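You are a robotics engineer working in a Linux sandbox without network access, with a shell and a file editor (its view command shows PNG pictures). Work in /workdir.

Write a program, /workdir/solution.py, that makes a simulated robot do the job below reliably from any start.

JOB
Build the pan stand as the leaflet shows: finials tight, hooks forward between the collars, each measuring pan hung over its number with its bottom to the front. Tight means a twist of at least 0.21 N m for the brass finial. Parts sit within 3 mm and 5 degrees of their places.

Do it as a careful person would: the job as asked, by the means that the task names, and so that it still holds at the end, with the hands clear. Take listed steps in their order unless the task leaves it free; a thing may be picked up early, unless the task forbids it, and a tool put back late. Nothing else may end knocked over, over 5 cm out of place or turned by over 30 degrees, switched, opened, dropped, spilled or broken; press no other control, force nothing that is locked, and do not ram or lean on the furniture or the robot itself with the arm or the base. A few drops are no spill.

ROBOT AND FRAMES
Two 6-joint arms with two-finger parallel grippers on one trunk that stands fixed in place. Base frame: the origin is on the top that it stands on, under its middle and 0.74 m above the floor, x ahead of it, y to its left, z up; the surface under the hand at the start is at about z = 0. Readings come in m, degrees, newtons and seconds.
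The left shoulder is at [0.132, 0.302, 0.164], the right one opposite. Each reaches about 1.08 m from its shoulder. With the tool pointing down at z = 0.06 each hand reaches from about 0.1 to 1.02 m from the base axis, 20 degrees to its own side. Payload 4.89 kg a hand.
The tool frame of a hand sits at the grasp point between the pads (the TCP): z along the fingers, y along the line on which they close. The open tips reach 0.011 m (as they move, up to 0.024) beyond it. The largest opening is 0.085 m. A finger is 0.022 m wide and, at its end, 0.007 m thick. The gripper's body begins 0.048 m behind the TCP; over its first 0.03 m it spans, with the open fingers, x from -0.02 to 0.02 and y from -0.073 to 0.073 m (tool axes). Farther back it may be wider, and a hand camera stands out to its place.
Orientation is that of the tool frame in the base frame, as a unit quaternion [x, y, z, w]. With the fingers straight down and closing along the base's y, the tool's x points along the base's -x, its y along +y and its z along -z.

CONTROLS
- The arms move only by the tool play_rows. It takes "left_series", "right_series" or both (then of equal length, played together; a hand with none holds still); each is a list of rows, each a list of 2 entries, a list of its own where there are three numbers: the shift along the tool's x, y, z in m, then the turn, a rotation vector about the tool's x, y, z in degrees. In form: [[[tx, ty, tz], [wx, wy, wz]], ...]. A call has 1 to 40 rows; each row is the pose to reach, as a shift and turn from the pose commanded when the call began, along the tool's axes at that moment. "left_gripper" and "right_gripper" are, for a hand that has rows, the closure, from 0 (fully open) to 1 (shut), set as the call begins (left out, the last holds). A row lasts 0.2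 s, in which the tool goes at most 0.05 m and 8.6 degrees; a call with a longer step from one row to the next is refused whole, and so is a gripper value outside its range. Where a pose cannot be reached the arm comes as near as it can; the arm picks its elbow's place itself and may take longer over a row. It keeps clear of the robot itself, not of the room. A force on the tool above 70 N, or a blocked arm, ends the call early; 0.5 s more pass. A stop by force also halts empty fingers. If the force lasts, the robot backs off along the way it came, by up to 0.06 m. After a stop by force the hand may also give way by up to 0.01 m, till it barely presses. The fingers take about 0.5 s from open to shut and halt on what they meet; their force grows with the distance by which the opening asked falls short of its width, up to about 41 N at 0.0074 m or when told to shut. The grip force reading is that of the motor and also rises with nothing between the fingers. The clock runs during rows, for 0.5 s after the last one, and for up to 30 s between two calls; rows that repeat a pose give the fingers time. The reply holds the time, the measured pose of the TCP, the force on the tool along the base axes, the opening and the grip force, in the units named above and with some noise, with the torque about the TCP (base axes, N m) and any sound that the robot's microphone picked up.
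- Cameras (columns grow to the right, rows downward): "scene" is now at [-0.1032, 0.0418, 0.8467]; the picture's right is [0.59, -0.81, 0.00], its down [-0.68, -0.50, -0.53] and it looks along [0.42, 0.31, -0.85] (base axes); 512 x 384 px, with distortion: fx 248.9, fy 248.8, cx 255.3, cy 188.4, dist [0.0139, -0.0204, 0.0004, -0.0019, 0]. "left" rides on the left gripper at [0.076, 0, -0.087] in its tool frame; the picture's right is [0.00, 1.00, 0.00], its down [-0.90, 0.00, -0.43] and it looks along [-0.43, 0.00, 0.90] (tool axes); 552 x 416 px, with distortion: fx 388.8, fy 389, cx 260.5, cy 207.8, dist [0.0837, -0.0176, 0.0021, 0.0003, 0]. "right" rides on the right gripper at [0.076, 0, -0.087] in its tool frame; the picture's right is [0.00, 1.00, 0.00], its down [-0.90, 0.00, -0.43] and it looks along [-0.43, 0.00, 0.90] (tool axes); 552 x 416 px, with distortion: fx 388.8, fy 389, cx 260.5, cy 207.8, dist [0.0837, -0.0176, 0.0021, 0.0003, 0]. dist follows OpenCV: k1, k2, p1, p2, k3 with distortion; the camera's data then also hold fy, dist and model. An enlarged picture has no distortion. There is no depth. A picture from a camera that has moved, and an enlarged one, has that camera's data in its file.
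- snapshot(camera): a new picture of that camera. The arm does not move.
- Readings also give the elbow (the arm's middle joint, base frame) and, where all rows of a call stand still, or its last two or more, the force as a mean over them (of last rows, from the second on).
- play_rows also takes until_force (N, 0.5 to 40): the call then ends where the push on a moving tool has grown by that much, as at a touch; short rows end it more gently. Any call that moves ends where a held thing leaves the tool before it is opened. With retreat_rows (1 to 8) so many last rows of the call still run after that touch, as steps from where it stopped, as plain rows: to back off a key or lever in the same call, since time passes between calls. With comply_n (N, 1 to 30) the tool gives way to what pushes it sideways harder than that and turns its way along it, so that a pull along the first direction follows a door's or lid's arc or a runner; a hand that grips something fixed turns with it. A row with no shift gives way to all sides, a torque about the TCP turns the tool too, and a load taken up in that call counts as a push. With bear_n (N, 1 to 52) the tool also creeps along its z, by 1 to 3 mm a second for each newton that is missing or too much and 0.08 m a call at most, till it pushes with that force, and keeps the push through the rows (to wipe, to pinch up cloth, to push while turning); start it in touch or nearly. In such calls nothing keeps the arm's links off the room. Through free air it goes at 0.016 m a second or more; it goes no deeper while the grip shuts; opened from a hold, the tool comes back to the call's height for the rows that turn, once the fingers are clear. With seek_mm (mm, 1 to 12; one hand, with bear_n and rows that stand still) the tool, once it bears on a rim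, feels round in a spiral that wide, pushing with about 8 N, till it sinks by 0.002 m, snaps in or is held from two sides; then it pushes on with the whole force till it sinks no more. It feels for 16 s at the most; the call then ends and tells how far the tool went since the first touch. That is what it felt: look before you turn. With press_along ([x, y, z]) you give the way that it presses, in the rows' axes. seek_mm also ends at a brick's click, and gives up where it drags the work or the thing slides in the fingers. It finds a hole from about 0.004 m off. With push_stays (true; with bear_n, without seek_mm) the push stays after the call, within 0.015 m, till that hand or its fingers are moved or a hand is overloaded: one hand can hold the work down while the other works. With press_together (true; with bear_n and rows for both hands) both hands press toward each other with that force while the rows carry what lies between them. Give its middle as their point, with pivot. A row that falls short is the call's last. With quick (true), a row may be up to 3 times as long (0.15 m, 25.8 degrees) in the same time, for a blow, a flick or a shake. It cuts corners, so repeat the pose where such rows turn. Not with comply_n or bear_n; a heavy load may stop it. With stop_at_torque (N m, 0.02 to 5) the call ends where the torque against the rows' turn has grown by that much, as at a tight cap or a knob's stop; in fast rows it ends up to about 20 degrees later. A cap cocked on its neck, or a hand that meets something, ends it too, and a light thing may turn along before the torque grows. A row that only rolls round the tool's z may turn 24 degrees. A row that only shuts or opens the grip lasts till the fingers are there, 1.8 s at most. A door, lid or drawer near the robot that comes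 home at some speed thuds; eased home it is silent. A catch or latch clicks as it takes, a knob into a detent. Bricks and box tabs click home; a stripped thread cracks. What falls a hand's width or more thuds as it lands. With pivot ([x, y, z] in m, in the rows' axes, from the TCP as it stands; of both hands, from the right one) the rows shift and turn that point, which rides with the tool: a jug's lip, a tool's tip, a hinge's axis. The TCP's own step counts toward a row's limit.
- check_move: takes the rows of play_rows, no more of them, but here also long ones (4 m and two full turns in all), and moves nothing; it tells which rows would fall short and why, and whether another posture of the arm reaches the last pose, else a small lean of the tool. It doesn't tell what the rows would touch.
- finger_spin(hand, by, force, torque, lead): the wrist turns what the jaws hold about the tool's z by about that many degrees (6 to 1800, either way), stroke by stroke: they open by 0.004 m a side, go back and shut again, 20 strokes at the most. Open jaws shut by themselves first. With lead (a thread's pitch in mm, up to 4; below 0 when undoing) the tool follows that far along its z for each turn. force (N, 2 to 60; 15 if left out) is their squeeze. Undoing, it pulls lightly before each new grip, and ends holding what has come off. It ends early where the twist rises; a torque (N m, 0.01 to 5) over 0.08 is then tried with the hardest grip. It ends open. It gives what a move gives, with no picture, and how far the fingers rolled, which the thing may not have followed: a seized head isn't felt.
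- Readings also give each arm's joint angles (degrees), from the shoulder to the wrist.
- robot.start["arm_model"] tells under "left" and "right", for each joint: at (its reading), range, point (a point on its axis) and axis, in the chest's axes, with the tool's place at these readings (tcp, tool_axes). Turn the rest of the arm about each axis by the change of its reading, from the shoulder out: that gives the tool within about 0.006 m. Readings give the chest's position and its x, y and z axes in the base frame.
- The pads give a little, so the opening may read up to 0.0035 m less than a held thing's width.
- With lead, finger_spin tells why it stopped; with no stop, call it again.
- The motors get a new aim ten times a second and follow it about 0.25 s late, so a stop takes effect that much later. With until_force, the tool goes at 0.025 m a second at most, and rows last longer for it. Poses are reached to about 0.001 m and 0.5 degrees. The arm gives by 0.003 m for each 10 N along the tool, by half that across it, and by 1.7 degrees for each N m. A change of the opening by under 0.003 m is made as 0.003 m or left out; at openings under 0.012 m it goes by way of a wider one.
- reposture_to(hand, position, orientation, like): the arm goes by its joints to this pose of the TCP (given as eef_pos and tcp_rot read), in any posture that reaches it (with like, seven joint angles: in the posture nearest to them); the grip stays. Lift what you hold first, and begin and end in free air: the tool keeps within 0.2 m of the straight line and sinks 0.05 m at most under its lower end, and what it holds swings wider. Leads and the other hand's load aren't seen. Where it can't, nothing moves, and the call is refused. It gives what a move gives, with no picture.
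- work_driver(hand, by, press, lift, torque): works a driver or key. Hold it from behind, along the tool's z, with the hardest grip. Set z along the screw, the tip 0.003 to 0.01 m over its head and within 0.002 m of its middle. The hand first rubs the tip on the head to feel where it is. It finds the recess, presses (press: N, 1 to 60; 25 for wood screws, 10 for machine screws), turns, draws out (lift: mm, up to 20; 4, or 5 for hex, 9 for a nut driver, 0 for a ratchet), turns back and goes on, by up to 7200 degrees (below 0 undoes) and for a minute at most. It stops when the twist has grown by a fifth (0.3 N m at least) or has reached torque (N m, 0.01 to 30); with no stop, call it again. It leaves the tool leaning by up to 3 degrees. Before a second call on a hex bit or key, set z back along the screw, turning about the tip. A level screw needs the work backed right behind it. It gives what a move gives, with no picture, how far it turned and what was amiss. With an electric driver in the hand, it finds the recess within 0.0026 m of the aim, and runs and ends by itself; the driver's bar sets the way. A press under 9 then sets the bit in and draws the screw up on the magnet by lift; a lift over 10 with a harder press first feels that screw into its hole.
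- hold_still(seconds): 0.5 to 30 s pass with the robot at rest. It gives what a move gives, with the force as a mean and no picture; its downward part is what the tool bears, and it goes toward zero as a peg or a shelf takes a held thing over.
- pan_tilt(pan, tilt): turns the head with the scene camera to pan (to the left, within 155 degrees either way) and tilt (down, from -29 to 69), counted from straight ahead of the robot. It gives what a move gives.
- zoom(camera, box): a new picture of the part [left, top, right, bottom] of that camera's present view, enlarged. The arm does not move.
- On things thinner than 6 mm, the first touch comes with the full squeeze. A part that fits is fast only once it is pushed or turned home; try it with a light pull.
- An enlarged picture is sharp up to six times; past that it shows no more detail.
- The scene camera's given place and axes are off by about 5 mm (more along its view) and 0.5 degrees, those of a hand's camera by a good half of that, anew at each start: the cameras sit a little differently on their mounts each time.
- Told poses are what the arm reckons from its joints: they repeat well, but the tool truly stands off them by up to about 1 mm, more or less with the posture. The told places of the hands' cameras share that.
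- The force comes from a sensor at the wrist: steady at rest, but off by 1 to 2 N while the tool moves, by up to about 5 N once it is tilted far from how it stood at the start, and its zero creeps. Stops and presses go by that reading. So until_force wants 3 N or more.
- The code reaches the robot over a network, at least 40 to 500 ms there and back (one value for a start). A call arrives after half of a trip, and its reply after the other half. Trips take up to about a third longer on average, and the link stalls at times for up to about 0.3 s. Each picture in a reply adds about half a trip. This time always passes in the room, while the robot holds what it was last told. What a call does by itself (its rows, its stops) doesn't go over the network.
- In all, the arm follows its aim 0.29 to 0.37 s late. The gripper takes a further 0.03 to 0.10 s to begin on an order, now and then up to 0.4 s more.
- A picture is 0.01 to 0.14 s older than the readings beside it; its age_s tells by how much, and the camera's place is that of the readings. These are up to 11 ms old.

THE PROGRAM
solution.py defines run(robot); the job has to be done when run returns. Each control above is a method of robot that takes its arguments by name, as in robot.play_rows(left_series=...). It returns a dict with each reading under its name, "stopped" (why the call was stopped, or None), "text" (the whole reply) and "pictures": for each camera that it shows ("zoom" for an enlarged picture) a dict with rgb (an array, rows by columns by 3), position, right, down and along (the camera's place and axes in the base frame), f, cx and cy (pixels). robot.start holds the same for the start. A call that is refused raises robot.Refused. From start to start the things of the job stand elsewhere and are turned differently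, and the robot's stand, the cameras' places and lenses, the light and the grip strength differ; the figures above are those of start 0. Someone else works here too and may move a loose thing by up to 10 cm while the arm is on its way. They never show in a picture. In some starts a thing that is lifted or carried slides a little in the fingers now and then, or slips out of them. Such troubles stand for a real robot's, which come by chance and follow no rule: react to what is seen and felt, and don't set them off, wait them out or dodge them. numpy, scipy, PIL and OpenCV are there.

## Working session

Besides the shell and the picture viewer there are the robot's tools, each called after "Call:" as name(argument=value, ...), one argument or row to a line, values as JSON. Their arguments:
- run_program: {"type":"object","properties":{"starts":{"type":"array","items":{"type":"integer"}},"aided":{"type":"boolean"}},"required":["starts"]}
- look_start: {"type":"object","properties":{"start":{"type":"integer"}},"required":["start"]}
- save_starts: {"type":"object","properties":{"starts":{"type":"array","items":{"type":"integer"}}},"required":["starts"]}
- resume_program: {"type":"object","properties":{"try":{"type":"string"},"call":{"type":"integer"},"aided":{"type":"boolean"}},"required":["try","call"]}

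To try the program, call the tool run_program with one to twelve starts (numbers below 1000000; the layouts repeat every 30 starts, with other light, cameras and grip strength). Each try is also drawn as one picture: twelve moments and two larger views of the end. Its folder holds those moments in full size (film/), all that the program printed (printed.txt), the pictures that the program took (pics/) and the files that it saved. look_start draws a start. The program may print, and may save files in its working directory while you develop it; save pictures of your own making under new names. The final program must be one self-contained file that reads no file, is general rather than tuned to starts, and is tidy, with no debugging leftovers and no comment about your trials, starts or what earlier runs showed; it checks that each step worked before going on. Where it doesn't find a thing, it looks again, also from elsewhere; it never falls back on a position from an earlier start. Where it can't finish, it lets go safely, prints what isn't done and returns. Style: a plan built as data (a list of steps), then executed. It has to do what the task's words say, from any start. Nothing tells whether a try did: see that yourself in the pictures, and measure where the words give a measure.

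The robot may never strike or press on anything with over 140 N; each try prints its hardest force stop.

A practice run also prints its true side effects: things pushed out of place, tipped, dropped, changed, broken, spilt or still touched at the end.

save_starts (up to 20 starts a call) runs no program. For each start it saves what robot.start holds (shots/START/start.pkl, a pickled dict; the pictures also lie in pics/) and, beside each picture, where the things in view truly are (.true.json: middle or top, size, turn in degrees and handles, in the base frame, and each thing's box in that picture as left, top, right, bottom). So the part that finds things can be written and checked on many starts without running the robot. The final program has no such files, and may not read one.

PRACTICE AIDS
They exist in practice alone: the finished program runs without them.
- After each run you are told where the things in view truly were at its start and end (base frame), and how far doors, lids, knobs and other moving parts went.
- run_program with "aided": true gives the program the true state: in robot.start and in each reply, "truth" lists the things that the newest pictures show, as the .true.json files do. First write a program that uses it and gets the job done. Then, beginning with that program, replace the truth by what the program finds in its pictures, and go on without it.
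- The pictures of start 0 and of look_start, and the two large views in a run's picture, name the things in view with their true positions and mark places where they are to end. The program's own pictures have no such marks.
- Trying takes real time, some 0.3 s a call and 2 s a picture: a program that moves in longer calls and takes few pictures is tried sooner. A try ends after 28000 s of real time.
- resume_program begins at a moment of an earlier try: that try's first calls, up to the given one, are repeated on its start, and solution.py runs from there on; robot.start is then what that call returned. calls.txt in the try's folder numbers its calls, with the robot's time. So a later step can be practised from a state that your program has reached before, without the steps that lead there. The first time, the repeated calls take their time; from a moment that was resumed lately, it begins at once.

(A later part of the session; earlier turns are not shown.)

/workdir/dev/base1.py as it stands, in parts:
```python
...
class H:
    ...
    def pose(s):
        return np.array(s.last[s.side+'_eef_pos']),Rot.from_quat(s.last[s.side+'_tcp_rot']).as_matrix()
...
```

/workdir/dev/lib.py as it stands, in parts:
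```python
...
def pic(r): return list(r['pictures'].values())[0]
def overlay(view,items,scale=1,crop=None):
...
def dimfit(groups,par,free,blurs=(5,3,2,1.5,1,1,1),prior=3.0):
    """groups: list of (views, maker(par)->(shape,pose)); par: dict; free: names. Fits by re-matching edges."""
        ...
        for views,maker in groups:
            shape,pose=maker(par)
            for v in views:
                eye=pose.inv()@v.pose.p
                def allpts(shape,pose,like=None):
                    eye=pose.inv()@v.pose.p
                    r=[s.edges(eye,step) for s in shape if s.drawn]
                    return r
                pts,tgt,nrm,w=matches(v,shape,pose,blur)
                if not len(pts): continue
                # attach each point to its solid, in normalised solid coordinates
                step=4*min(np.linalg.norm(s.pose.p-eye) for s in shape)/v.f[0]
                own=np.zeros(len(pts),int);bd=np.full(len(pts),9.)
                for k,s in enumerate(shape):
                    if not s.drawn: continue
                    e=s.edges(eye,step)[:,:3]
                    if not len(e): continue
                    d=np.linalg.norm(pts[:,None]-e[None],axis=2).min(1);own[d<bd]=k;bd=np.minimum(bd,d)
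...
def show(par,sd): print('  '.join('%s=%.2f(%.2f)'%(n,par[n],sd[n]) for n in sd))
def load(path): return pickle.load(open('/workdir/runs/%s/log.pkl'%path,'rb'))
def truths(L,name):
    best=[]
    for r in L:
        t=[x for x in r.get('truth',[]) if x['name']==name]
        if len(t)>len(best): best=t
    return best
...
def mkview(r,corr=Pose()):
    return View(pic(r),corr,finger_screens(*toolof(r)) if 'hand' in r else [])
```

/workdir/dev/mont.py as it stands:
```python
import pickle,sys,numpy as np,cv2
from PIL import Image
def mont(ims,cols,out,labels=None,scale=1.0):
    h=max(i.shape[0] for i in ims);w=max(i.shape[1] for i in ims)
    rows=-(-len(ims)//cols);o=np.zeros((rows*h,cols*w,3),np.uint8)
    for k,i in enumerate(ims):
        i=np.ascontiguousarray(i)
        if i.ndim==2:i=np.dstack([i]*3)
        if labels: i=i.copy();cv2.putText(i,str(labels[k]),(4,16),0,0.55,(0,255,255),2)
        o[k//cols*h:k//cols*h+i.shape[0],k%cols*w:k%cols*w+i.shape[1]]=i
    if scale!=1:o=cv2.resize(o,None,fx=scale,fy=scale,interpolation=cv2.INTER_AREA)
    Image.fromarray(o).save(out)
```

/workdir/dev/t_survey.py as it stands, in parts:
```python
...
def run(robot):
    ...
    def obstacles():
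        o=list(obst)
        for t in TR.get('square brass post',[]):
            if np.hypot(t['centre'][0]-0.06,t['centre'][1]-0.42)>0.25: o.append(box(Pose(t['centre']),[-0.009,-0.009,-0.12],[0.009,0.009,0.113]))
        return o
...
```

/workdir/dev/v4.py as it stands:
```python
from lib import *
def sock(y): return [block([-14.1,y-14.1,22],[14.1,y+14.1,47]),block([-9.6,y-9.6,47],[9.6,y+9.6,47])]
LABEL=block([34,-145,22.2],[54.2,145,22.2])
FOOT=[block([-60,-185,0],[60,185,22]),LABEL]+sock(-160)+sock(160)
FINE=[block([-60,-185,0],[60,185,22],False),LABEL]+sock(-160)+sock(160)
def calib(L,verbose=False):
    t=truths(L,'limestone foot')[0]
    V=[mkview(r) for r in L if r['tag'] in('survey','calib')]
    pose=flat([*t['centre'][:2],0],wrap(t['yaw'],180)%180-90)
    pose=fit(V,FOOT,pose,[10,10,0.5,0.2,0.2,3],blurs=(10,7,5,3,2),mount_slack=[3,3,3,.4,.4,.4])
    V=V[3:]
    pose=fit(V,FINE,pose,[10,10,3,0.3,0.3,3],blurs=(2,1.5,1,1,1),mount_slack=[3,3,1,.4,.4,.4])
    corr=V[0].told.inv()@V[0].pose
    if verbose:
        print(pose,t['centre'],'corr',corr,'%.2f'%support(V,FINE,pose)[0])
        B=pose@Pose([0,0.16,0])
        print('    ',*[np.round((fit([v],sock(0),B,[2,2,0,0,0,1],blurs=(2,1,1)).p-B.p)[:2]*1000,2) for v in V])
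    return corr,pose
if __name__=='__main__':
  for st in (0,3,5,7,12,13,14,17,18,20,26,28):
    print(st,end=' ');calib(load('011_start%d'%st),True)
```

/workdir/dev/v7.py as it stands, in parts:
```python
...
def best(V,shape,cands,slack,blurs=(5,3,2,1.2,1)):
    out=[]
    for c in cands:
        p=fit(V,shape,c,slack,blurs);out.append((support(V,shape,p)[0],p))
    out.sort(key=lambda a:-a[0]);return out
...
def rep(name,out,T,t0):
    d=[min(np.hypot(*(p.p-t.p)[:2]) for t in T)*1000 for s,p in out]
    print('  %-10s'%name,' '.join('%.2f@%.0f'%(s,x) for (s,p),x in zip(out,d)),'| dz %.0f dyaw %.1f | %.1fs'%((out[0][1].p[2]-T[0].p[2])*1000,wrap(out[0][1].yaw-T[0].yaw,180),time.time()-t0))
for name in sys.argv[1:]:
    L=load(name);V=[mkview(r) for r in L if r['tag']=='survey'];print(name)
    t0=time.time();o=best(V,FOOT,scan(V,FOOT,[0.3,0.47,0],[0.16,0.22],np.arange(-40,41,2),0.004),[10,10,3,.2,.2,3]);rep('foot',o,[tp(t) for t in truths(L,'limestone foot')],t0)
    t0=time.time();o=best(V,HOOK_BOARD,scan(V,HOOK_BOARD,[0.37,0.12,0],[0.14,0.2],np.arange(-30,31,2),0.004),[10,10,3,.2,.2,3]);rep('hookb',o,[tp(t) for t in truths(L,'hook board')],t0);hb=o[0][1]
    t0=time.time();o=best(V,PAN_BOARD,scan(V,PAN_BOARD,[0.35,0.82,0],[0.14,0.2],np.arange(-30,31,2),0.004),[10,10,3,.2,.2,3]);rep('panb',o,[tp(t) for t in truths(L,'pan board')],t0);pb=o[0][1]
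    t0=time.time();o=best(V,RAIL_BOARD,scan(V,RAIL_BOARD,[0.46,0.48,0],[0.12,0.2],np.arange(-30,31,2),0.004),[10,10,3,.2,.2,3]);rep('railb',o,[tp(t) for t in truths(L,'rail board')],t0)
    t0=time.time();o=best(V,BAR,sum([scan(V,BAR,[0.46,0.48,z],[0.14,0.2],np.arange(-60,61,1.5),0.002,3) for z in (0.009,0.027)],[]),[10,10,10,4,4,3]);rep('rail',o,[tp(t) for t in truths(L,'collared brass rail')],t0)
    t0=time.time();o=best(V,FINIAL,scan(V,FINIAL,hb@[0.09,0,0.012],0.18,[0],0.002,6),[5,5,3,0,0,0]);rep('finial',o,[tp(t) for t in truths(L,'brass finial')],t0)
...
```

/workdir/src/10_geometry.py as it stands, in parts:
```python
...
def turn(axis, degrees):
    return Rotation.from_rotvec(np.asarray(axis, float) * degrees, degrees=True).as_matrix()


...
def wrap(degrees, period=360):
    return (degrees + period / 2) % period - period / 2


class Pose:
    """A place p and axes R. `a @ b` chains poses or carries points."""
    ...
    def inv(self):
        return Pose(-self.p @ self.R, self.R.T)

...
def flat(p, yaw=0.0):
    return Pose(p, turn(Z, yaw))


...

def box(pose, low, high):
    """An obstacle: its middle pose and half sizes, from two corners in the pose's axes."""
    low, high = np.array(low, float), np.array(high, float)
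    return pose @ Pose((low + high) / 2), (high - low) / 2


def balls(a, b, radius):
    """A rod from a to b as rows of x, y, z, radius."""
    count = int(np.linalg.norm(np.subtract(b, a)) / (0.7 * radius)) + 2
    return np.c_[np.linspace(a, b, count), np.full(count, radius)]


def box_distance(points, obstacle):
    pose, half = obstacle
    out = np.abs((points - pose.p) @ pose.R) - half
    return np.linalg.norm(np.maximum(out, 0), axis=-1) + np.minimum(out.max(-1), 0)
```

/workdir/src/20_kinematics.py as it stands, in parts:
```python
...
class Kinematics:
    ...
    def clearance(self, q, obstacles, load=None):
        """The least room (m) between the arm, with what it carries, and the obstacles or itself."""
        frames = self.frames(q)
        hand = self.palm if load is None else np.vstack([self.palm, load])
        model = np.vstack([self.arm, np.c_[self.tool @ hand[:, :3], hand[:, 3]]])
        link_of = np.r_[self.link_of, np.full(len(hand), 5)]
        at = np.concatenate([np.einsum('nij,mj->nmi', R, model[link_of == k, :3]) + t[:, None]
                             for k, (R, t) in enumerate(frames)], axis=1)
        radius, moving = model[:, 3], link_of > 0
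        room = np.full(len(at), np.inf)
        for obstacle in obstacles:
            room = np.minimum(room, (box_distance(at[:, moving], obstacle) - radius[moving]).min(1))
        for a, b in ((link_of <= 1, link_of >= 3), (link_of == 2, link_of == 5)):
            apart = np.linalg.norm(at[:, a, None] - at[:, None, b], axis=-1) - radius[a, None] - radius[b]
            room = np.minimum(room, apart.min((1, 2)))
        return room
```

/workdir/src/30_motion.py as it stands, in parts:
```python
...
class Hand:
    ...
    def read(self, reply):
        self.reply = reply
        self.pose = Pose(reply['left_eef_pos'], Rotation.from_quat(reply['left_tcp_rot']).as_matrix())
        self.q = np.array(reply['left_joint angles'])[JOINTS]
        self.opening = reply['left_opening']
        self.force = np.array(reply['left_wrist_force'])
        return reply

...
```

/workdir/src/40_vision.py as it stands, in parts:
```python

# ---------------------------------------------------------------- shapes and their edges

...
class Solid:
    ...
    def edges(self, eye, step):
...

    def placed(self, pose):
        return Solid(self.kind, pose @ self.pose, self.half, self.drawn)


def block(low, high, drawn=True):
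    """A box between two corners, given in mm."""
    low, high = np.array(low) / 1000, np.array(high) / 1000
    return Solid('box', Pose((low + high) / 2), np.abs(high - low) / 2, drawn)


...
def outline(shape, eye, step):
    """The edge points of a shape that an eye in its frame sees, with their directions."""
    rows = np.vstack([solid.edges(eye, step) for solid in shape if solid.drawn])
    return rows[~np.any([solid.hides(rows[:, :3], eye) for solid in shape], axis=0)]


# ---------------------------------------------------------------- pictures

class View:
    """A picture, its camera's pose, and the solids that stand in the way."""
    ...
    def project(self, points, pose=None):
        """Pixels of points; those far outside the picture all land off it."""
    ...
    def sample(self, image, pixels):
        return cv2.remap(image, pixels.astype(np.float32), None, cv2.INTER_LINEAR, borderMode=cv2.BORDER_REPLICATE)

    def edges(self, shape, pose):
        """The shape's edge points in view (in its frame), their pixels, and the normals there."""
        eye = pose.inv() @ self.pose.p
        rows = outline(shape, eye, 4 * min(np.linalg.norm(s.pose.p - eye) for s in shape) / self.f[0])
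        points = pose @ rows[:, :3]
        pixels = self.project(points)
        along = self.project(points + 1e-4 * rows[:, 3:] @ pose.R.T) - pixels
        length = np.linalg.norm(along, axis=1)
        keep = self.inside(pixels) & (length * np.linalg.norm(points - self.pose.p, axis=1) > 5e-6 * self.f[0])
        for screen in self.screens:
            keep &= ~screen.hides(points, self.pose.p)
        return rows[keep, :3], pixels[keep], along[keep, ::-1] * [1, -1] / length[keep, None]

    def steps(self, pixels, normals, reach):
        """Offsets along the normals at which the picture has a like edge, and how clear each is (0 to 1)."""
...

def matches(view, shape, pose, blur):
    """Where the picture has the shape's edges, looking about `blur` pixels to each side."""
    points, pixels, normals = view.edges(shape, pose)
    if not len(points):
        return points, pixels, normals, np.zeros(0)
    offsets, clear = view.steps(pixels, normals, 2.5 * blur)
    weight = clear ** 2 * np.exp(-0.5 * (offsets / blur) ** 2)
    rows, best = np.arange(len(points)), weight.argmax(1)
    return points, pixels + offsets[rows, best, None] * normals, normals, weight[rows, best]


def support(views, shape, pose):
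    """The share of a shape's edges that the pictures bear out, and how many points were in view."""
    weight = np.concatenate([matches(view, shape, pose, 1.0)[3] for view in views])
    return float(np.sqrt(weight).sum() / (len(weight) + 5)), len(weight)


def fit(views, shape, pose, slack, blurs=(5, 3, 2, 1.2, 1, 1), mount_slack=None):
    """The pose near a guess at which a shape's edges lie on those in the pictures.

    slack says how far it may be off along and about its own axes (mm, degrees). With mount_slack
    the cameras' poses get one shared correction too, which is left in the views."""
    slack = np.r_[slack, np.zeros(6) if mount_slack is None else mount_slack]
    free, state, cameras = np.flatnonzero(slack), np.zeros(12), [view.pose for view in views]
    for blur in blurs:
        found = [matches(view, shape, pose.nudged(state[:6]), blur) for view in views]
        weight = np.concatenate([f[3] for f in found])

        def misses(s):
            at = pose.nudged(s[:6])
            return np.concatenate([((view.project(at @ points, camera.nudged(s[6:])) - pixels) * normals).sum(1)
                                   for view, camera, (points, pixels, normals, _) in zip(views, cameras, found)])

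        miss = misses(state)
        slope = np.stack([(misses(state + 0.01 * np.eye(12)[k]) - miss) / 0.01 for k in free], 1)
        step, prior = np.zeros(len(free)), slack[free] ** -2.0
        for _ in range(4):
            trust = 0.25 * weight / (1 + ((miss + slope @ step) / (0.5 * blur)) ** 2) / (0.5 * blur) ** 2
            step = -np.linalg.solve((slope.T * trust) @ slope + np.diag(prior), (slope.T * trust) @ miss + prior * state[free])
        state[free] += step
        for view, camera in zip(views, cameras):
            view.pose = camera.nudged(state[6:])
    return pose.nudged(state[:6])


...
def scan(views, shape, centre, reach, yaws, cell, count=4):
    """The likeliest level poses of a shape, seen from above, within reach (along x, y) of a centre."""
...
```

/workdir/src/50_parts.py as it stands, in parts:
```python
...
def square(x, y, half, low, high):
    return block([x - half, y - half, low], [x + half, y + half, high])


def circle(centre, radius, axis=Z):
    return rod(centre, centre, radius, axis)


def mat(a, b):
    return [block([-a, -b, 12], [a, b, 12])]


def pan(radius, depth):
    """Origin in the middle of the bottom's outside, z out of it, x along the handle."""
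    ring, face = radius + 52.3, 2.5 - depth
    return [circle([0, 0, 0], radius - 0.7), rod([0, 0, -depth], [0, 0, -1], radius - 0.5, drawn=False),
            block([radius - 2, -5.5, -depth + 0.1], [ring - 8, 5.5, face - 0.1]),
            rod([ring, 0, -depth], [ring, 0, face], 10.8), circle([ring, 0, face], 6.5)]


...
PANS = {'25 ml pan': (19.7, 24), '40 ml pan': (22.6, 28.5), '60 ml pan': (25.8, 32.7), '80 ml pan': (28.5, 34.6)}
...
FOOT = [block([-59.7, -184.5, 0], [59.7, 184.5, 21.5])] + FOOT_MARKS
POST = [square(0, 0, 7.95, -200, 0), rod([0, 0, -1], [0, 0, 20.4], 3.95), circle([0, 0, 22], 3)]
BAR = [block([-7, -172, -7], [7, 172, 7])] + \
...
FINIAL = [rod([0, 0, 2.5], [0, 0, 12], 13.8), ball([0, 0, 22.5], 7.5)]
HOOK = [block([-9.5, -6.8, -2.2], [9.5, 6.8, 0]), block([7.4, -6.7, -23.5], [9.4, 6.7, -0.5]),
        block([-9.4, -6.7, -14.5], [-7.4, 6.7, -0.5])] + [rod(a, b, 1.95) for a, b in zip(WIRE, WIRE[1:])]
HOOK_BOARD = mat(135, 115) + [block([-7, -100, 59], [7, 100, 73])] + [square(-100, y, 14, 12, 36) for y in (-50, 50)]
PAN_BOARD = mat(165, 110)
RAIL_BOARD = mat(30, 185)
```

```bash
cd /workdir; python3 - <<'E'
s=open('src/40_vision.py').read()
s=s.replace('''    """The edge points of a shape that an eye in its frame sees, with their directions."""
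    rows = np.vstack([solid.edges(eye, step) for solid in shape if solid.drawn])
''','''    """The edge points of a shape that an eye in its frame sees: place, direction, number of the solid."""
    rows = np.vstack([np.insert(solid.edges(eye, step), 6, k, axis=1) for k, solid in enumerate(shape) if solid.drawn])
''')
s=s.replace('''        """The shape's edge points in view (in its frame), their pixels, and the normals there."""''','''        """The rows of the shape's outline that are in view, their pixels, and the normals there."""''')
s=s.replace("rows[:, 3:] @ pose.R.T) - pixels","rows[:, 3:6] @ pose.R.T) - pixels").replace("return rows[keep, :3], pixels[keep]","return rows[keep], pixels[keep]")
a=s.index("def matches(");b=s.index("def fit(")
s=s[:a]+'''def matches(view, shape, pose, blur):
    """Where the picture has the shape's edges, looking about `blur` pixels to each side."""
    rows, pixels, normals = view.edges(shape, pose)
    if not len(rows):
        return rows, pixels, normals, np.zeros(0)
    offsets, clear = view.steps(pixels, normals, 2.5 * blur)
    weight = clear ** 2 * np.exp(-0.5 * (offsets / blur) ** 2)
    best = np.arange(len(rows)), weight.argmax(1)
    return rows, pixels + offsets[best][:, None] * normals, normals, weight[best]


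def support(views, shape, pose):
    """How well (0 to 1) the pictures bear out a shape at a pose; a piece that is amiss counts heavily."""
    found = [matches(view, shape, pose, 1.0) for view in views]
    piece = np.concatenate([f[0][:, 6] for f in found]).astype(int)
    if len(piece) < 15:
        return 0.0
    count = np.bincount(piece)
    share = np.bincount(piece, np.sqrt(np.concatenate([f[3] for f in found]))) / np.maximum(count, 1)
    return float(np.exp(np.average(np.log(share + 0.02), weights=np.sqrt(count))))


'''+s[b:]
s=s.replace("view.project(at @ points, camera","view.project(at @ rows[:, :3], camera").replace("for view, camera, (points, pixels, normals, _) in zip","for view, camera, (rows, pixels, normals, _) in zip")
open('src/40_vision.py','w').write(s)
s=open('dev/lib.py').read()
s=s.replace("pts,tgt,nrm,w=matches(v,shape,pose,blur)\n","pts,tgt,nrm,w=matches(v,shape,pose,blur);pts=pts[:,:3]\n");open('dev/lib.py','w').write(s)
for f in('dev/v7.py','dev/v4.py'):
    s=open(f).read().replace("support(V,shape,p)[0]","support(V,shape,p)").replace("support(V,FINE,pose)[0]","support(V,FINE,pose)");open(f,'w').write(s)
s=open('dev/v7.py').read()
s=s.replace("print('  %-10s'%name,' '.join('%.2f@%.0f'%(s,x) for (s,p),x in zip(out,d)),'| dz %.0f dyaw %.1f | %.1fs'%((out[0][1].p[2]-T[0].p[2])*1000,wrap(out[0][1].yaw-T[0].yaw,180),time.time()-t0))",
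"g=[s for (s,p),x in zip(out,d) if x<9];b=[s for (s,p),x in zip(out,d) if x>=9];print('%s %s/%.2f%s'%(name[:6],','.join('%.2f'%x for x in g[:2 if name=='finial' else 1]),max(b+[0]),'!!' if d[0]>9 else ''),end='  ')").replace(";print(name)",";print('\\n',name[9:],end=' ')")
open('dev/v7.py','w').write(s)
E
cd dev; python3 v7.py $(cd ../runs; ls -d 01[01]_*)
```

```text
 11 foot 0.69/0.37  hookb 0.59/0.26  panb 0.90/0.70  railb 0.80/0.65  rail 0.50/0.42  finial 0.91,0.60/0.32  25 ml  0.81/0.82!!  40 ml  0.91/0.67  60 ml  0.76/0.79!!  80 ml  0.92/0.74  
 16 foot 0.52/0.31  hookb 0.49/0.22  panb 0.83/0.65  railb 0.72/0.58  rail 0.45/0.43  finial 0.87,0.52/0.31  25 ml  0.75/0.76!!  40 ml  0.84/0.64  60 ml  0.71/0.75!!  80 ml  0.88/0.69  
 0 foot 0.78/0.38  hookb 0.65/0.33  panb 0.92/0.55  railb 0.81/0.68  rail 0.53/0.55!!  finial 0.82,0.69/0.39  25 ml  0.84/0.73  40 ml  0.92/0.73  60 ml  0.87/0.79  80 ml  0.88/0.59  
 12 foot 0.65/0.37  hookb 0.60/0.31  panb 0.87/0.53  railb 0.70/0.71!!  rail 0.47/0.42  finial 0.83,0.75/0.36  25 ml  0.82/0.71  40 ml  0.92/0.65  60 ml  0.84/0.69  80 ml  0.91/0.60  
 13 foot 0.60/0.34  hookb 0.52/0.23  panb 0.83/0.64  railb 0.66/0.50  rail 0.43/0.35  finial 0.88,0.60/0.29  25 ml  0.77/0.74  40 ml  0.89/0.64  60 ml  0.75/0.73  80 ml  0.88/0.68  
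 14 foot 0.67/0.37  hookb 0.60/0.28  panb 0.84/0.51  railb 0.70/0.67  rail 0.50/0.39  finial 0.87,0.84/0.37  25 ml  0.78/0.70  40 ml  0.89/0.64  60 ml  0.84/0.66  80 ml  0.77/0.61  
 17 foot 0.76/0.38  hookb 0.63/0.34  panb 0.83/0.62  railb 0.67/0.72!!  rail 0.62/0.61  finial 0.88,0.87/0.33  25 ml  0.81/0.71  40 ml  0.91/0.67  60 ml  0.85/0.68  80 ml  0.82/0.60  
 18 foot 0.72/0.41  hookb 0.60/0.29  panb 0.91/0.74  railb 0.73/0.62  rail 0.51/0.34  finial 0.92,0.73/0.28  25 ml  0.84/0.84!!  40 ml  0.89/0.69  60 ml  0.81/0.79  80 ml  0.92/0.77  
 20 foot 0.60/0.37  hookb 0.53/0.33  panb 0.88/0.60  railb 0.75/0.57  rail 0.46/0.34  finial 0.78,0.69/0.37  25 ml  0.86/0.76  40 ml  0.90/0.65  60 ml  0.82/0.71  80 ml  0.91/0.65  
 26 foot 0.54/0.31  hookb 0.61/0.30  panb 0.87/0.67  railb 0.70/0.64  rail 0.50/0.39  finial 0.87,0.82/0.31  25 ml  0.65/0.71!!  40 ml  0.91/0.61  60 ml  0.79/0.66  80 ml  0.81/0.60  
 28 foot 0.70/0.38  hookb 0.59/0.27  panb 0.84/0.53  railb 0.66/0.72!!  rail 0.63/0.64!!  finial 0.86,0.77/0.35  25 ml  0.79/0.70  40 ml  0.89/0.71  60 ml  0.81/0.77  80 ml  0.85/0.62  
 3 foot 0.74/0.40  hookb 0.63/0.27  panb 0.89/0.56  railb 0.73/0.45  rail 0.49/0.47  finial 0.80,0.77/0.35  25 ml  0.81/0.71  40 ml  0.91/0.66  60 ml  0.83/0.69  80 ml  0.91/0.62  
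 5 foot 0.64/0.33  hookb 0.62/0.34  panb 0.84/0.58  railb 0.75/0.69  rail 0.59/0.48  finial 0.85,0.79/0.31  25 ml  0.70/0.72!!  40 ml  0.90/0.67  60 ml  0.83/0.67  80 ml  0.76/0.61  
 7 foot 0.64/0.26  hookb 0.64/0.31  panb 0.88/0.66  railb 0.81/0.68  rail 0.51/0.41  finial 0.83,0.81/0.31  25 ml  0.70/0.73!!  40 ml  0.91/0.61  60 ml  0.75/0.66  80 ml  0.84/0.60  
```

```bash
cd /workdir; cat > dev/v8.py <<'E'
from lib import *
L=load('010_start11');V=[mkview(r) for r in L if r['tag']=='survey']
t=truths(L,'pan board')[0];ims=[]
sh=pan(*PANS['25 ml pan'])
for c in scan(V,sh,[*t['centre'][:2],0.036],[0.22,0.18],np.arange(0,360,4),0.002)[:3]:
    p=fit(V,sh,c,[5,5,3,1,1,4],(5,3,2,1.2,1));print(c,p,support(V,sh,p));ims.append(overlay(V[2],[(sh,p)],3,(552,416)))
L=load('011_start17');V=[mkview(r) for r in L if r['tag']=='survey']
for c in scan(V,BAR,[0.46,0.48,0.009],[0.14,0.2],np.arange(-60,61,1.5),0.002,3):
    p=fit(V,BAR,c,[10,10,10,4,4,3],(5,3,2,1.2,1));print(c,p,support(V,BAR,p));ims.append(overlay(V[1],[(BAR,p)]))
mont(ims,3,'/workdir/pics/a.png')
E
cd dev; python3 v8.py
```

```text
[443. 954.  36.] mm [176.   0.   0.] deg [442.2 954.   36.5] mm [176.48  -0.2   -0.03] deg 0.8015096689878538
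[429. 852.  36.] mm [176.   0.   0.] deg [429.9 853.   36.4] mm [176.18  -0.06  -0.02] deg 0.6968439126964087
[279. 862.  36.] mm [176.   0.   0.] deg [280.9 862.3  37.7] mm [176.6   -1.2   -0.03] deg 0.8107911041305346
[532. 470.   9.] mm [-1.5  0.   0. ] deg [531.7 471.1   6.5] mm [-1.8   0.23  0.46] deg 0.6193527673917808
[534. 544.   9.] mm [-1.5  0.   0. ] deg [534.  543.1   7.1] mm [-1.69  0.16  0.81] deg 0.6044320251578774
[530. 398.   9.] mm [-1.5  0.   0. ] deg [529.5 399.1   5.7] mm [-1.95  0.14  0.14] deg 0.514140856156172
```

View /workdir/pics/a.png

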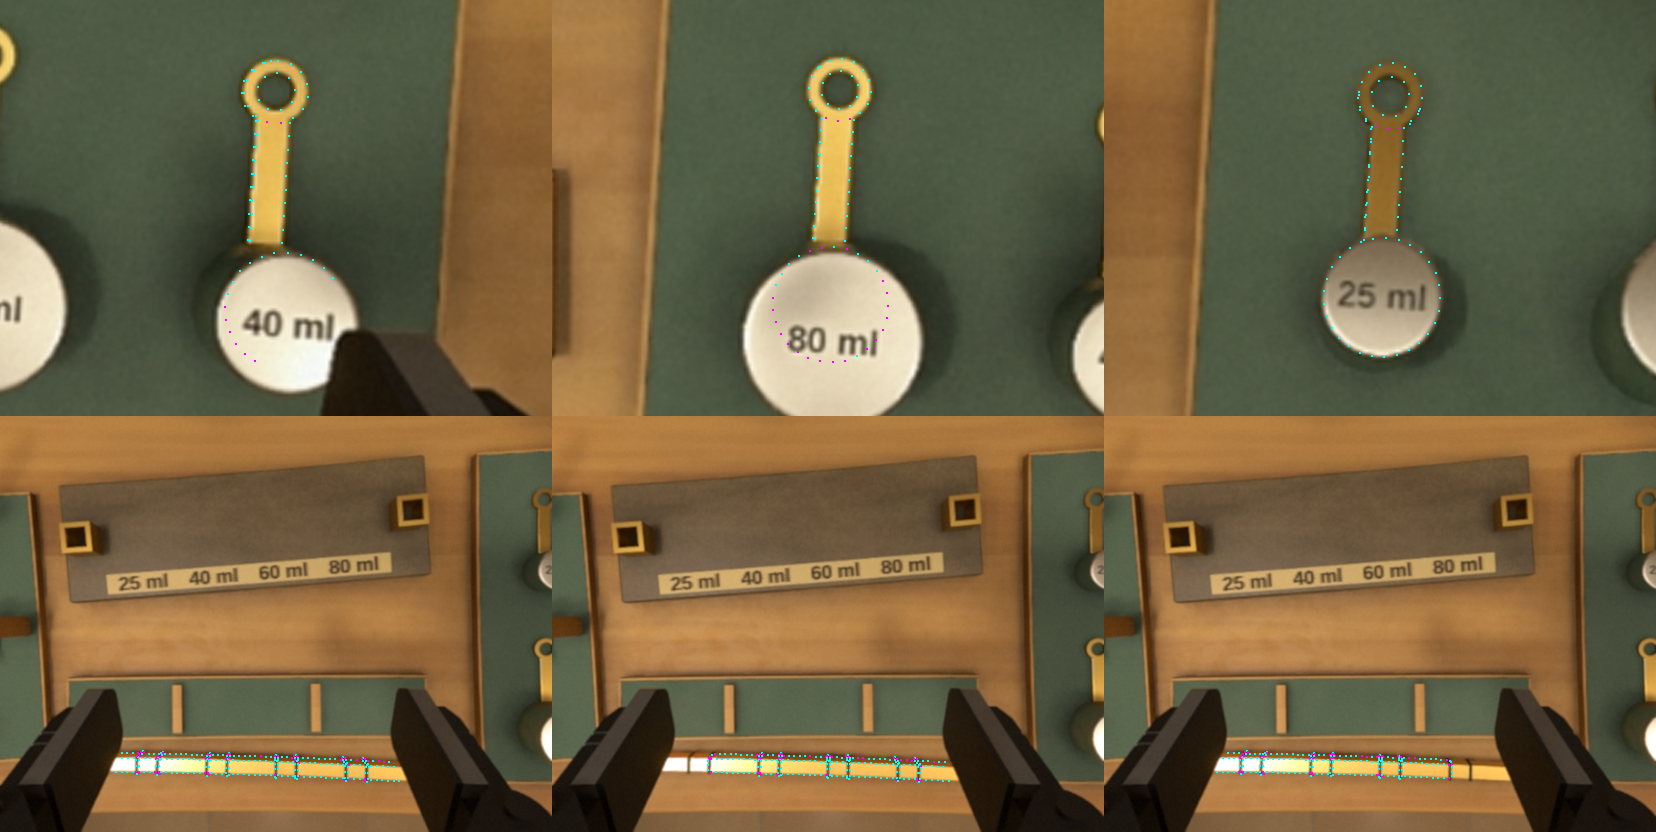

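```bash
cd /workdir; cat > dev/layouts.py <<'E'
from lib import *
import json
def layout(s):
    T={}
    for c in('scene','left','right'):
        d=json.load(open('/workdir/shots/%d/pics/000_%s.true.json'%(s,c)))['things'];seen={}
        for t in d: seen.setdefault(t['name'],[]).append(t)
        for k,v in seen.items():
            if len(v)>len(T.get(k,[])):T[k]=v
    return T
def tp(t): return flat([*t['centre'][:2],0],wrap(t['yaw']-90,180))
if __name__=='__main__':
  ims=[]
  for s in range(30):
    T=layout(s);im=np.full((150,276,3),255,np.uint8)
    P=lambda p:(int((p[1]+0.12)*230),int((p[0]+0.02)*230))
    for n,col in(('hook board',(0,150,0)),('pan board',(0,150,0)),('rail board',(0,200,100)),('limestone foot',(90,90,90)),('collared brass rail',(255,120,0)),('square brass post',(255,0,0))):
        for t in T.get(n,[]):
            a,b=t['size'][1]/2,t['size'][0]/2
            cv2.polylines(im,[np.array([P(tp(t)@[x,y,0]) for x,y in((a,b),(-a,b),(-a,-b),(a,-b))])],True,col,1)
    cv2.circle(im,P([0.06,0.42]),int(0.214*230),(0,0,255),1)
    cv2.putText(im,str(s),(4,20),0,0.6,(0,0,0),2);cv2.rectangle(im,(0,0),(275,149),(0,0,0));ims.append(im)
  mont(ims,6,'/workdir/pics/a.png')
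E
cd dev; python3 layouts.py
```

```text
(no output)
```

View /workdir/pics/a.png

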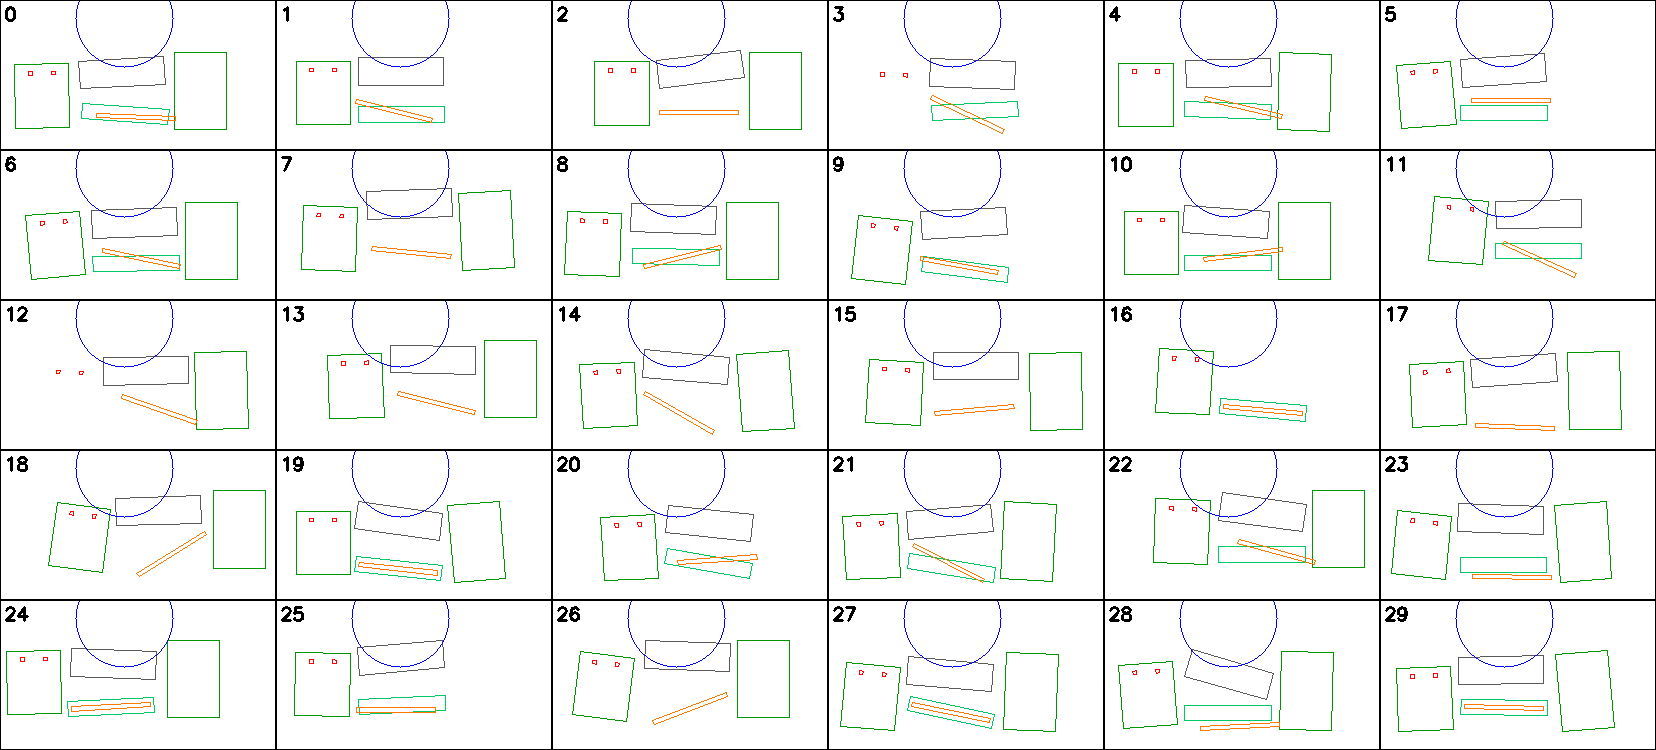

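```bash
cd /workdir; cat > dev/v9.py <<'E'
from lib import *
ims=[]
for n in sorted(glob.glob('/workdir/runs/01[01]_*')):
    L=load(os.path.basename(n));v=View(pic(L[0]))
    xs=np.arange(-0.45,-0.05,0.002);ys=np.arange(-0.55,-0.1,0.002)
    g=np.stack([*np.meshgrid(xs,ys,indexing='ij'),np.zeros((len(xs),len(ys)))],-1)
    im=v.sample(v.rgb,v.project(g));ims.append(im)
    prof=np.median(im.astype(float),axis=1);d=np.linalg.norm(prof[4:]-prof[:-4],axis=1)
    o=np.argsort(-d);top=[]
    for k in o:
        if all(abs(k-j)>6 for j in top): top.append(k)
        if len(top)==3:break
    print(n[-7:],[(round(xs[k+2],3),int(d[k])) for k in top])
mont(ims,7,'/workdir/pics/a.png')
E
cd dev; python3 v9.py
```

```text
start11 [(np.float64(-0.28), 40), (np.float64(-0.294), 30), (np.float64(-0.308), 14)]
start16 [(np.float64(-0.28), 47), (np.float64(-0.294), 34), (np.float64(-0.308), 14)]
_start0 [(np.float64(-0.226), 50), (np.float64(-0.24), 38), (np.float64(-0.254), 14)]
start12 [(np.float64(-0.236), 52), (np.float64(-0.25), 37), (np.float64(-0.058), 11)]
start13 [(np.float64(-0.278), 40), (np.float64(-0.292), 26), (np.float64(-0.306), 16)]
start14 [(np.float64(-0.222), 37), (np.float64(-0.24), 30), (np.float64(-0.27), 9)]
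start17 [(np.float64(-0.23), 37), (np.float64(-0.246), 33), (np.float64(-0.06), 8)]
start18 [(np.float64(-0.274), 43), (np.float64(-0.288), 29), (np.float64(-0.102), 11)]
start20 [(np.float64(-0.228), 39), (np.float64(-0.244), 38), (np.float64(-0.094), 10)]
start26 [(np.float64(-0.286), 36), (np.float64(-0.302), 26), (np.float64(-0.114), 15)]
start28 [(np.float64(-0.238), 46), (np.float64(-0.252), 39), (np.float64(-0.284), 12)]
_start3 [(np.float64(-0.236), 47), (np.float64(-0.25), 37), (np.float64(-0.098), 9)]
_start5 [(np.float64(-0.222), 26), (np.float64(-0.246), 21), (np.float64(-0.274), 16)]
_start7 [(np.float64(-0.286), 36), (np.float64(-0.308), 27), (np.float64(-0.11), 11)]
```

View /workdir/pics/a.png

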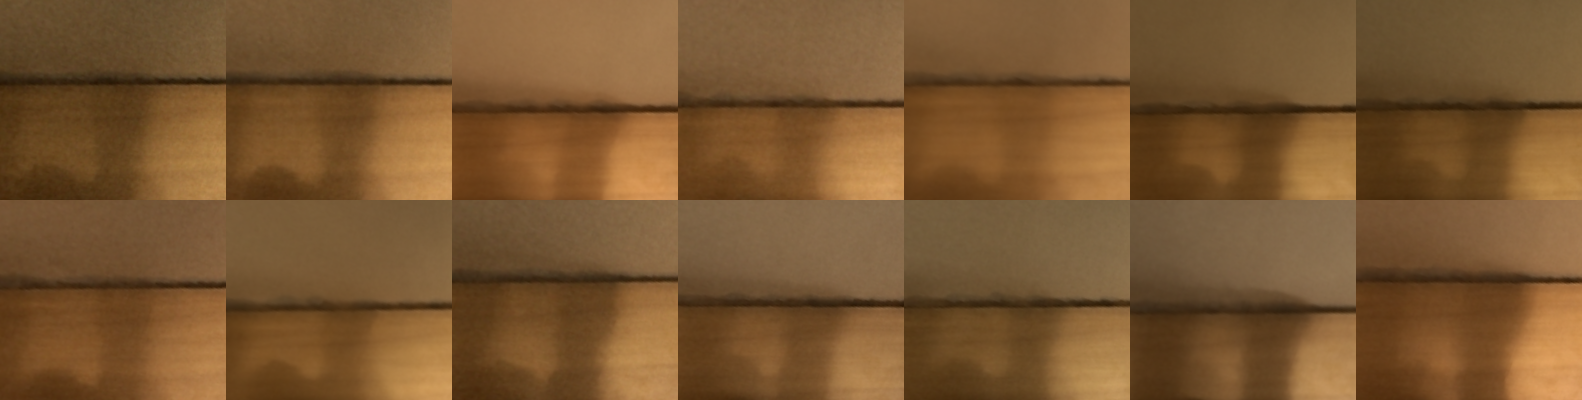

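```bash
cd /workdir; python3 - <<'E'
g=open('src/10_geometry.py').read()
v=open('src/40_vision.py').read()
a=v.index("# ---------------------------------------------------------------- shapes");b=v.index("# ---------------------------------------------------------------- pictures")
shapes=v[a:b].rstrip()+'\n';v='\n\n'+v[b:]
g=g[:g.index("def box(pose")]+g[g.index("def balls("):g.index("def box_distance")].rstrip()+'\n'
shapes=shapes.replace('''    def placed(self, pose):''','''    def distance(self, points):
        local = np.abs((points - self.pose.p) @ self.pose.R)
        out = local - self.half
        if self.kind == 'rod':
            out = np.stack([np.hypot(local[..., 0], local[..., 1]) - self.half[0], out[..., 2]], -1)
        return np.linalg.norm(np.maximum(out, 0), axis=-1) + np.minimum(out.max(-1), 0)

    def bulk(self):
        """Balls that roughly fill the solid."""
        k = self.half.argmax()
        radius = np.delete(self.half, k).max()
        end = np.eye(3)[k] * (self.half[k] - 0.7 * radius) * (self.half[k] > radius)
        return balls(self.pose @ -end, self.pose @ end, 1.2 * radius)

    def placed(self, pose):''')
open('src/10_geometry.py','w').write(g)
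open('src/15_shapes.py','w').write('\n\n'+shapes)
open('src/40_vision.py','w').write(v)
k=open('src/20_kinematics.py').read()
k=k.replace('''        radius, moving = model[:, 3], link_of > 0
        room = np.full(len(at), np.inf)
        for obstacle in obstacles:
            room = np.minimum(room, (box_distance(at[:, moving], obstacle) - radius[moving]).min(1))
''','''        radius, room = model[:, 3], np.full(len(at), 0.05)
        middle = at.mean(0)
        sweep = np.linalg.norm(at - middle, axis=-1).max(0) + radius + 0.05
        for solid in obstacles:
            near = (link_of > 0) & (solid.distance(middle) < sweep)
            if near.any():
                room = np.minimum(room, (solid.distance(at[:, near]) - radius[near]).min(1))
''').replace("The least room (m) between","The least room (m, up to 0.05) between")
open('src/20_kinematics.py','w').write(k)
p=open('src/50_parts.py').read()
p=p.replace('''    return [block([-a, -b, 12], [a, b, 12])]''','''    return [block([-a, -b, 12], [a, b, 12]), block([-a - 3, -b - 3, 0], [a + 3, b + 3, 11.9], drawn=False)]''')
p=p.replace('''HOOK_BOARD = mat(135, 115) + [block([-7, -100, 59], [7, 100, 73])] + [square(-100, y, 14, 12, 36) for y in (-50, 50)]''',
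'''HOOK_BOARD = mat(135, 115) + [block([-7, -108, 59], [7, 108, 73])] + [square(-100, y, 14, 12, 36) for y in (-50, 50)]''')
p=p.replace("RAIL_BOARD = mat(30, 185)","RAIL_BOARD = mat(30, 185) + [block([-22, y - 4, 12], [22, y + 4, 18]) for y in (-72, 72)]")
p+='''

class Part:
    """A thing on the table: its shape, how it is told from others, how it can lie, and where it is."""

    def __init__(self, name, shape, telling=None, enough=0.4, levels=(0,), yaws=range(-40, 41, 2), cell=0.004,
                 slack=(8, 8, 1, 0.3, 0.3, 3)):
        self.name, self.shape, self.telling, self.enough = name, shape, telling, enough
        self.levels, self.yaws, self.cell, self.slack = levels, list(yaws), cell, slack
        self.pose = None

    def solids(self, pose=None):
        return [solid.placed(pose or self.pose) for solid in self.shape if solid.half.min() > 0]

    def score(self, views, pose):
        whole = support(views, self.shape, pose)
        return whole if self.telling is None else min(whole, support(views, self.telling, pose))


def kit():
    """All the things of the job, by name."""
    parts = [Part('foot', FOOT), Part('hook board', HOOK_BOARD, enough=0.35), Part('pan board', PAN_BOARD, enough=0.6),
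             Part('rail board', RAIL_BOARD),
             Part('rail', BAR, enough=0.3, levels=(0.009, 0.027), yaws=np.arange(-90, 90, 1.5), cell=0.002,
                  slack=(8, 8, 8, 3, 3, 3))]
    parts += [Part('post %d' % k, POST, enough=0.35, levels=(0.212,), yaws=range(-45, 45, 6), cell=0.001,
                   slack=(6, 6, 1, 1, 1, 4)) for k in (1, 2)]
    parts += [Part('finial %d' % k, FINIAL, enough=0.45, levels=(0.012, 0), yaws=[0], cell=0.002,
                   slack=(5, 5, 2, 1, 1, 0)) for k in (1, 2)]
    parts += [Part('hook %d' % k, HOOK, enough=0.25, levels=(0.075,), yaws=range(-20, 21, 4), cell=0.001,
                   slack=(2, 4, 1, 1, 1, 2)) for k in (1, 2, 3, 4)]
    parts += [Part(name, pan(*size), pan(*size)[:1], 0.6, (size[1] / 1000 + 0.012, size[1] / 1000), range(0, 360, 4),
                   0.002, (5, 5, 2, 2, 2, 4)) for name, size in PANS.items()]
    return {part.name: part for part in parts}
'''
open('src/50_parts.py','w').write(p)
E
cat > dev/v10.py <<'E'
from lib import *
from v4 import calib
def pose6(p,n): return Pose([p[n+'x']/1000,p[n+'y']/1000,p[n+'z']/1000],turn(Z,p[n+'w']))
def rb(p): return mat(p['a'],p['b'])[:1]+[block([-p['l'],y-p['w'],12],[p['l'],y+p['w'],p['h']]) for y in (-p['y'],p['y'])],pose6(p,'P')
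for st in (17,5):
    L=load('011_start%d'%st);corr,_=calib(L);t=truths(L,'rail board')[0]
    V=[mkview(r,corr) for r in L if r['tag'] in('survey','rail','calib')]
    p=dict(a=30,b=185,l=25,w=4,h=18,y=72,Px=t['centre'][0]*1000,Py=t['centre'][1]*1000,Pz=1.2,Pw=t['yaw']-90)
    p,sd=dimfit([(V,rb)],p,['Px','Py','Pw']);p,sd=dimfit([(V,rb)],p,[k for k in p if k!='Pz']);show(p,sd)
from layouts import layout,tp
for s in range(30):
    T=layout(s)
    if 'collared brass rail' in T:
        t=T['collared brass rail'][0];b=T.get('rail board')
        if t['centre'][2]<0.025 or t['tilt']%90>1: print(s,t['centre'],t['size'],t['yaw'],t['tilt'],t['foot_top_z'],np.round(tp(b[0]).inv()@t['centre'],3) if b else '')
E
cd dev; python3 v10.py
```

```text
a=30.03(0.06)  b=185.49(0.12)  l=24.80(0.20)  w=4.90(0.07)  h=17.62(0.19)  y=72.27(0.08)  Px=471.14(0.06)  Py=465.69(0.08)  Pw=0.50(0.04)
a=31.68(0.06)  b=185.48(0.11)  l=28.71(0.26)  w=4.86(0.07)  h=18.57(0.23)  y=72.04(0.08)  Px=471.69(0.06)  Py=419.28(0.08)  Pw=0.02(0.03)
3 [0.478, 0.487, 0.024] [0.344, 0.018, 0.018] 65.0 4 [0.004, 0.044] [ 0.013 -0.033  0.024]
4 [0.446, 0.486, 0.025] [0.344, 0.018, 0.018] -103.0 2 [0.01, 0.04] [-0.016  0.067  0.025]
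5 [0.418, 0.451, 0.009] [0.344, 0.018, 0.018] 90.0 90 [0.0, 0.018] [-0.052  0.031  0.009]
6 [0.452, 0.494, 0.024] [0.344, 0.018, 0.018] -102.0 4 [0.004, 0.044] [-0.022  0.022  0.024]
10 [0.435, 0.485, 0.022] [0.344, 0.018, 0.018] -83.0 1 [0.01, 0.035] [-0.035  0.065  0.022]
11 [0.454, 0.574, 0.02] [0.344, 0.018, 0.018] 66.0 5 [-0.002, 0.042] [0.034 0.004 0.02 ]
12 [0.456, 0.572, 0.025] [0.344, 0.018, 0.018] 71.0 7 [0.002, 0.048] 
14 [0.47, 0.433, 0.025] [0.344, 0.018, 0.018] 60.0 10 [0.006, 0.043] 
17 [0.532, 0.468, 0.009] [0.344, 0.018, 0.018] 88.0 90 [0.0, 0.018] 
18 [0.433, 0.626, 0.024] [0.344, 0.018, 0.018] 122.0 6 [-0.002, 0.051] 
20 [0.457, 0.6, 0.024] [0.344, 0.018, 0.018] -86.0 22 [0.007, 0.041] [-0.024  0.035  0.024]
21 [0.471, 0.404, 0.023] [0.344, 0.018, 0.018] -117.0 2 [0.007, 0.039] [-0.021 -0.016  0.023]
22 [0.423, 0.631, 0.025] [0.344, 0.018, 0.018] 75.0 2 [0.01, 0.039] [-0.011  0.064  0.025]
23 [0.533, 0.454, 0.009] [0.344, 0.018, 0.018] -91.0 90 [0.0, 0.018] [0.054 0.037 0.009]
26 [0.452, 0.481, 0.022] [0.344, 0.018, 0.018] 111.0 10 [-0.002, 0.046] 
28 [0.531, 0.471, 0.009] [0.344, 0.018, 0.018] 93.0 90 [0.0, 0.018] [0.061 0.051 0.009]
```

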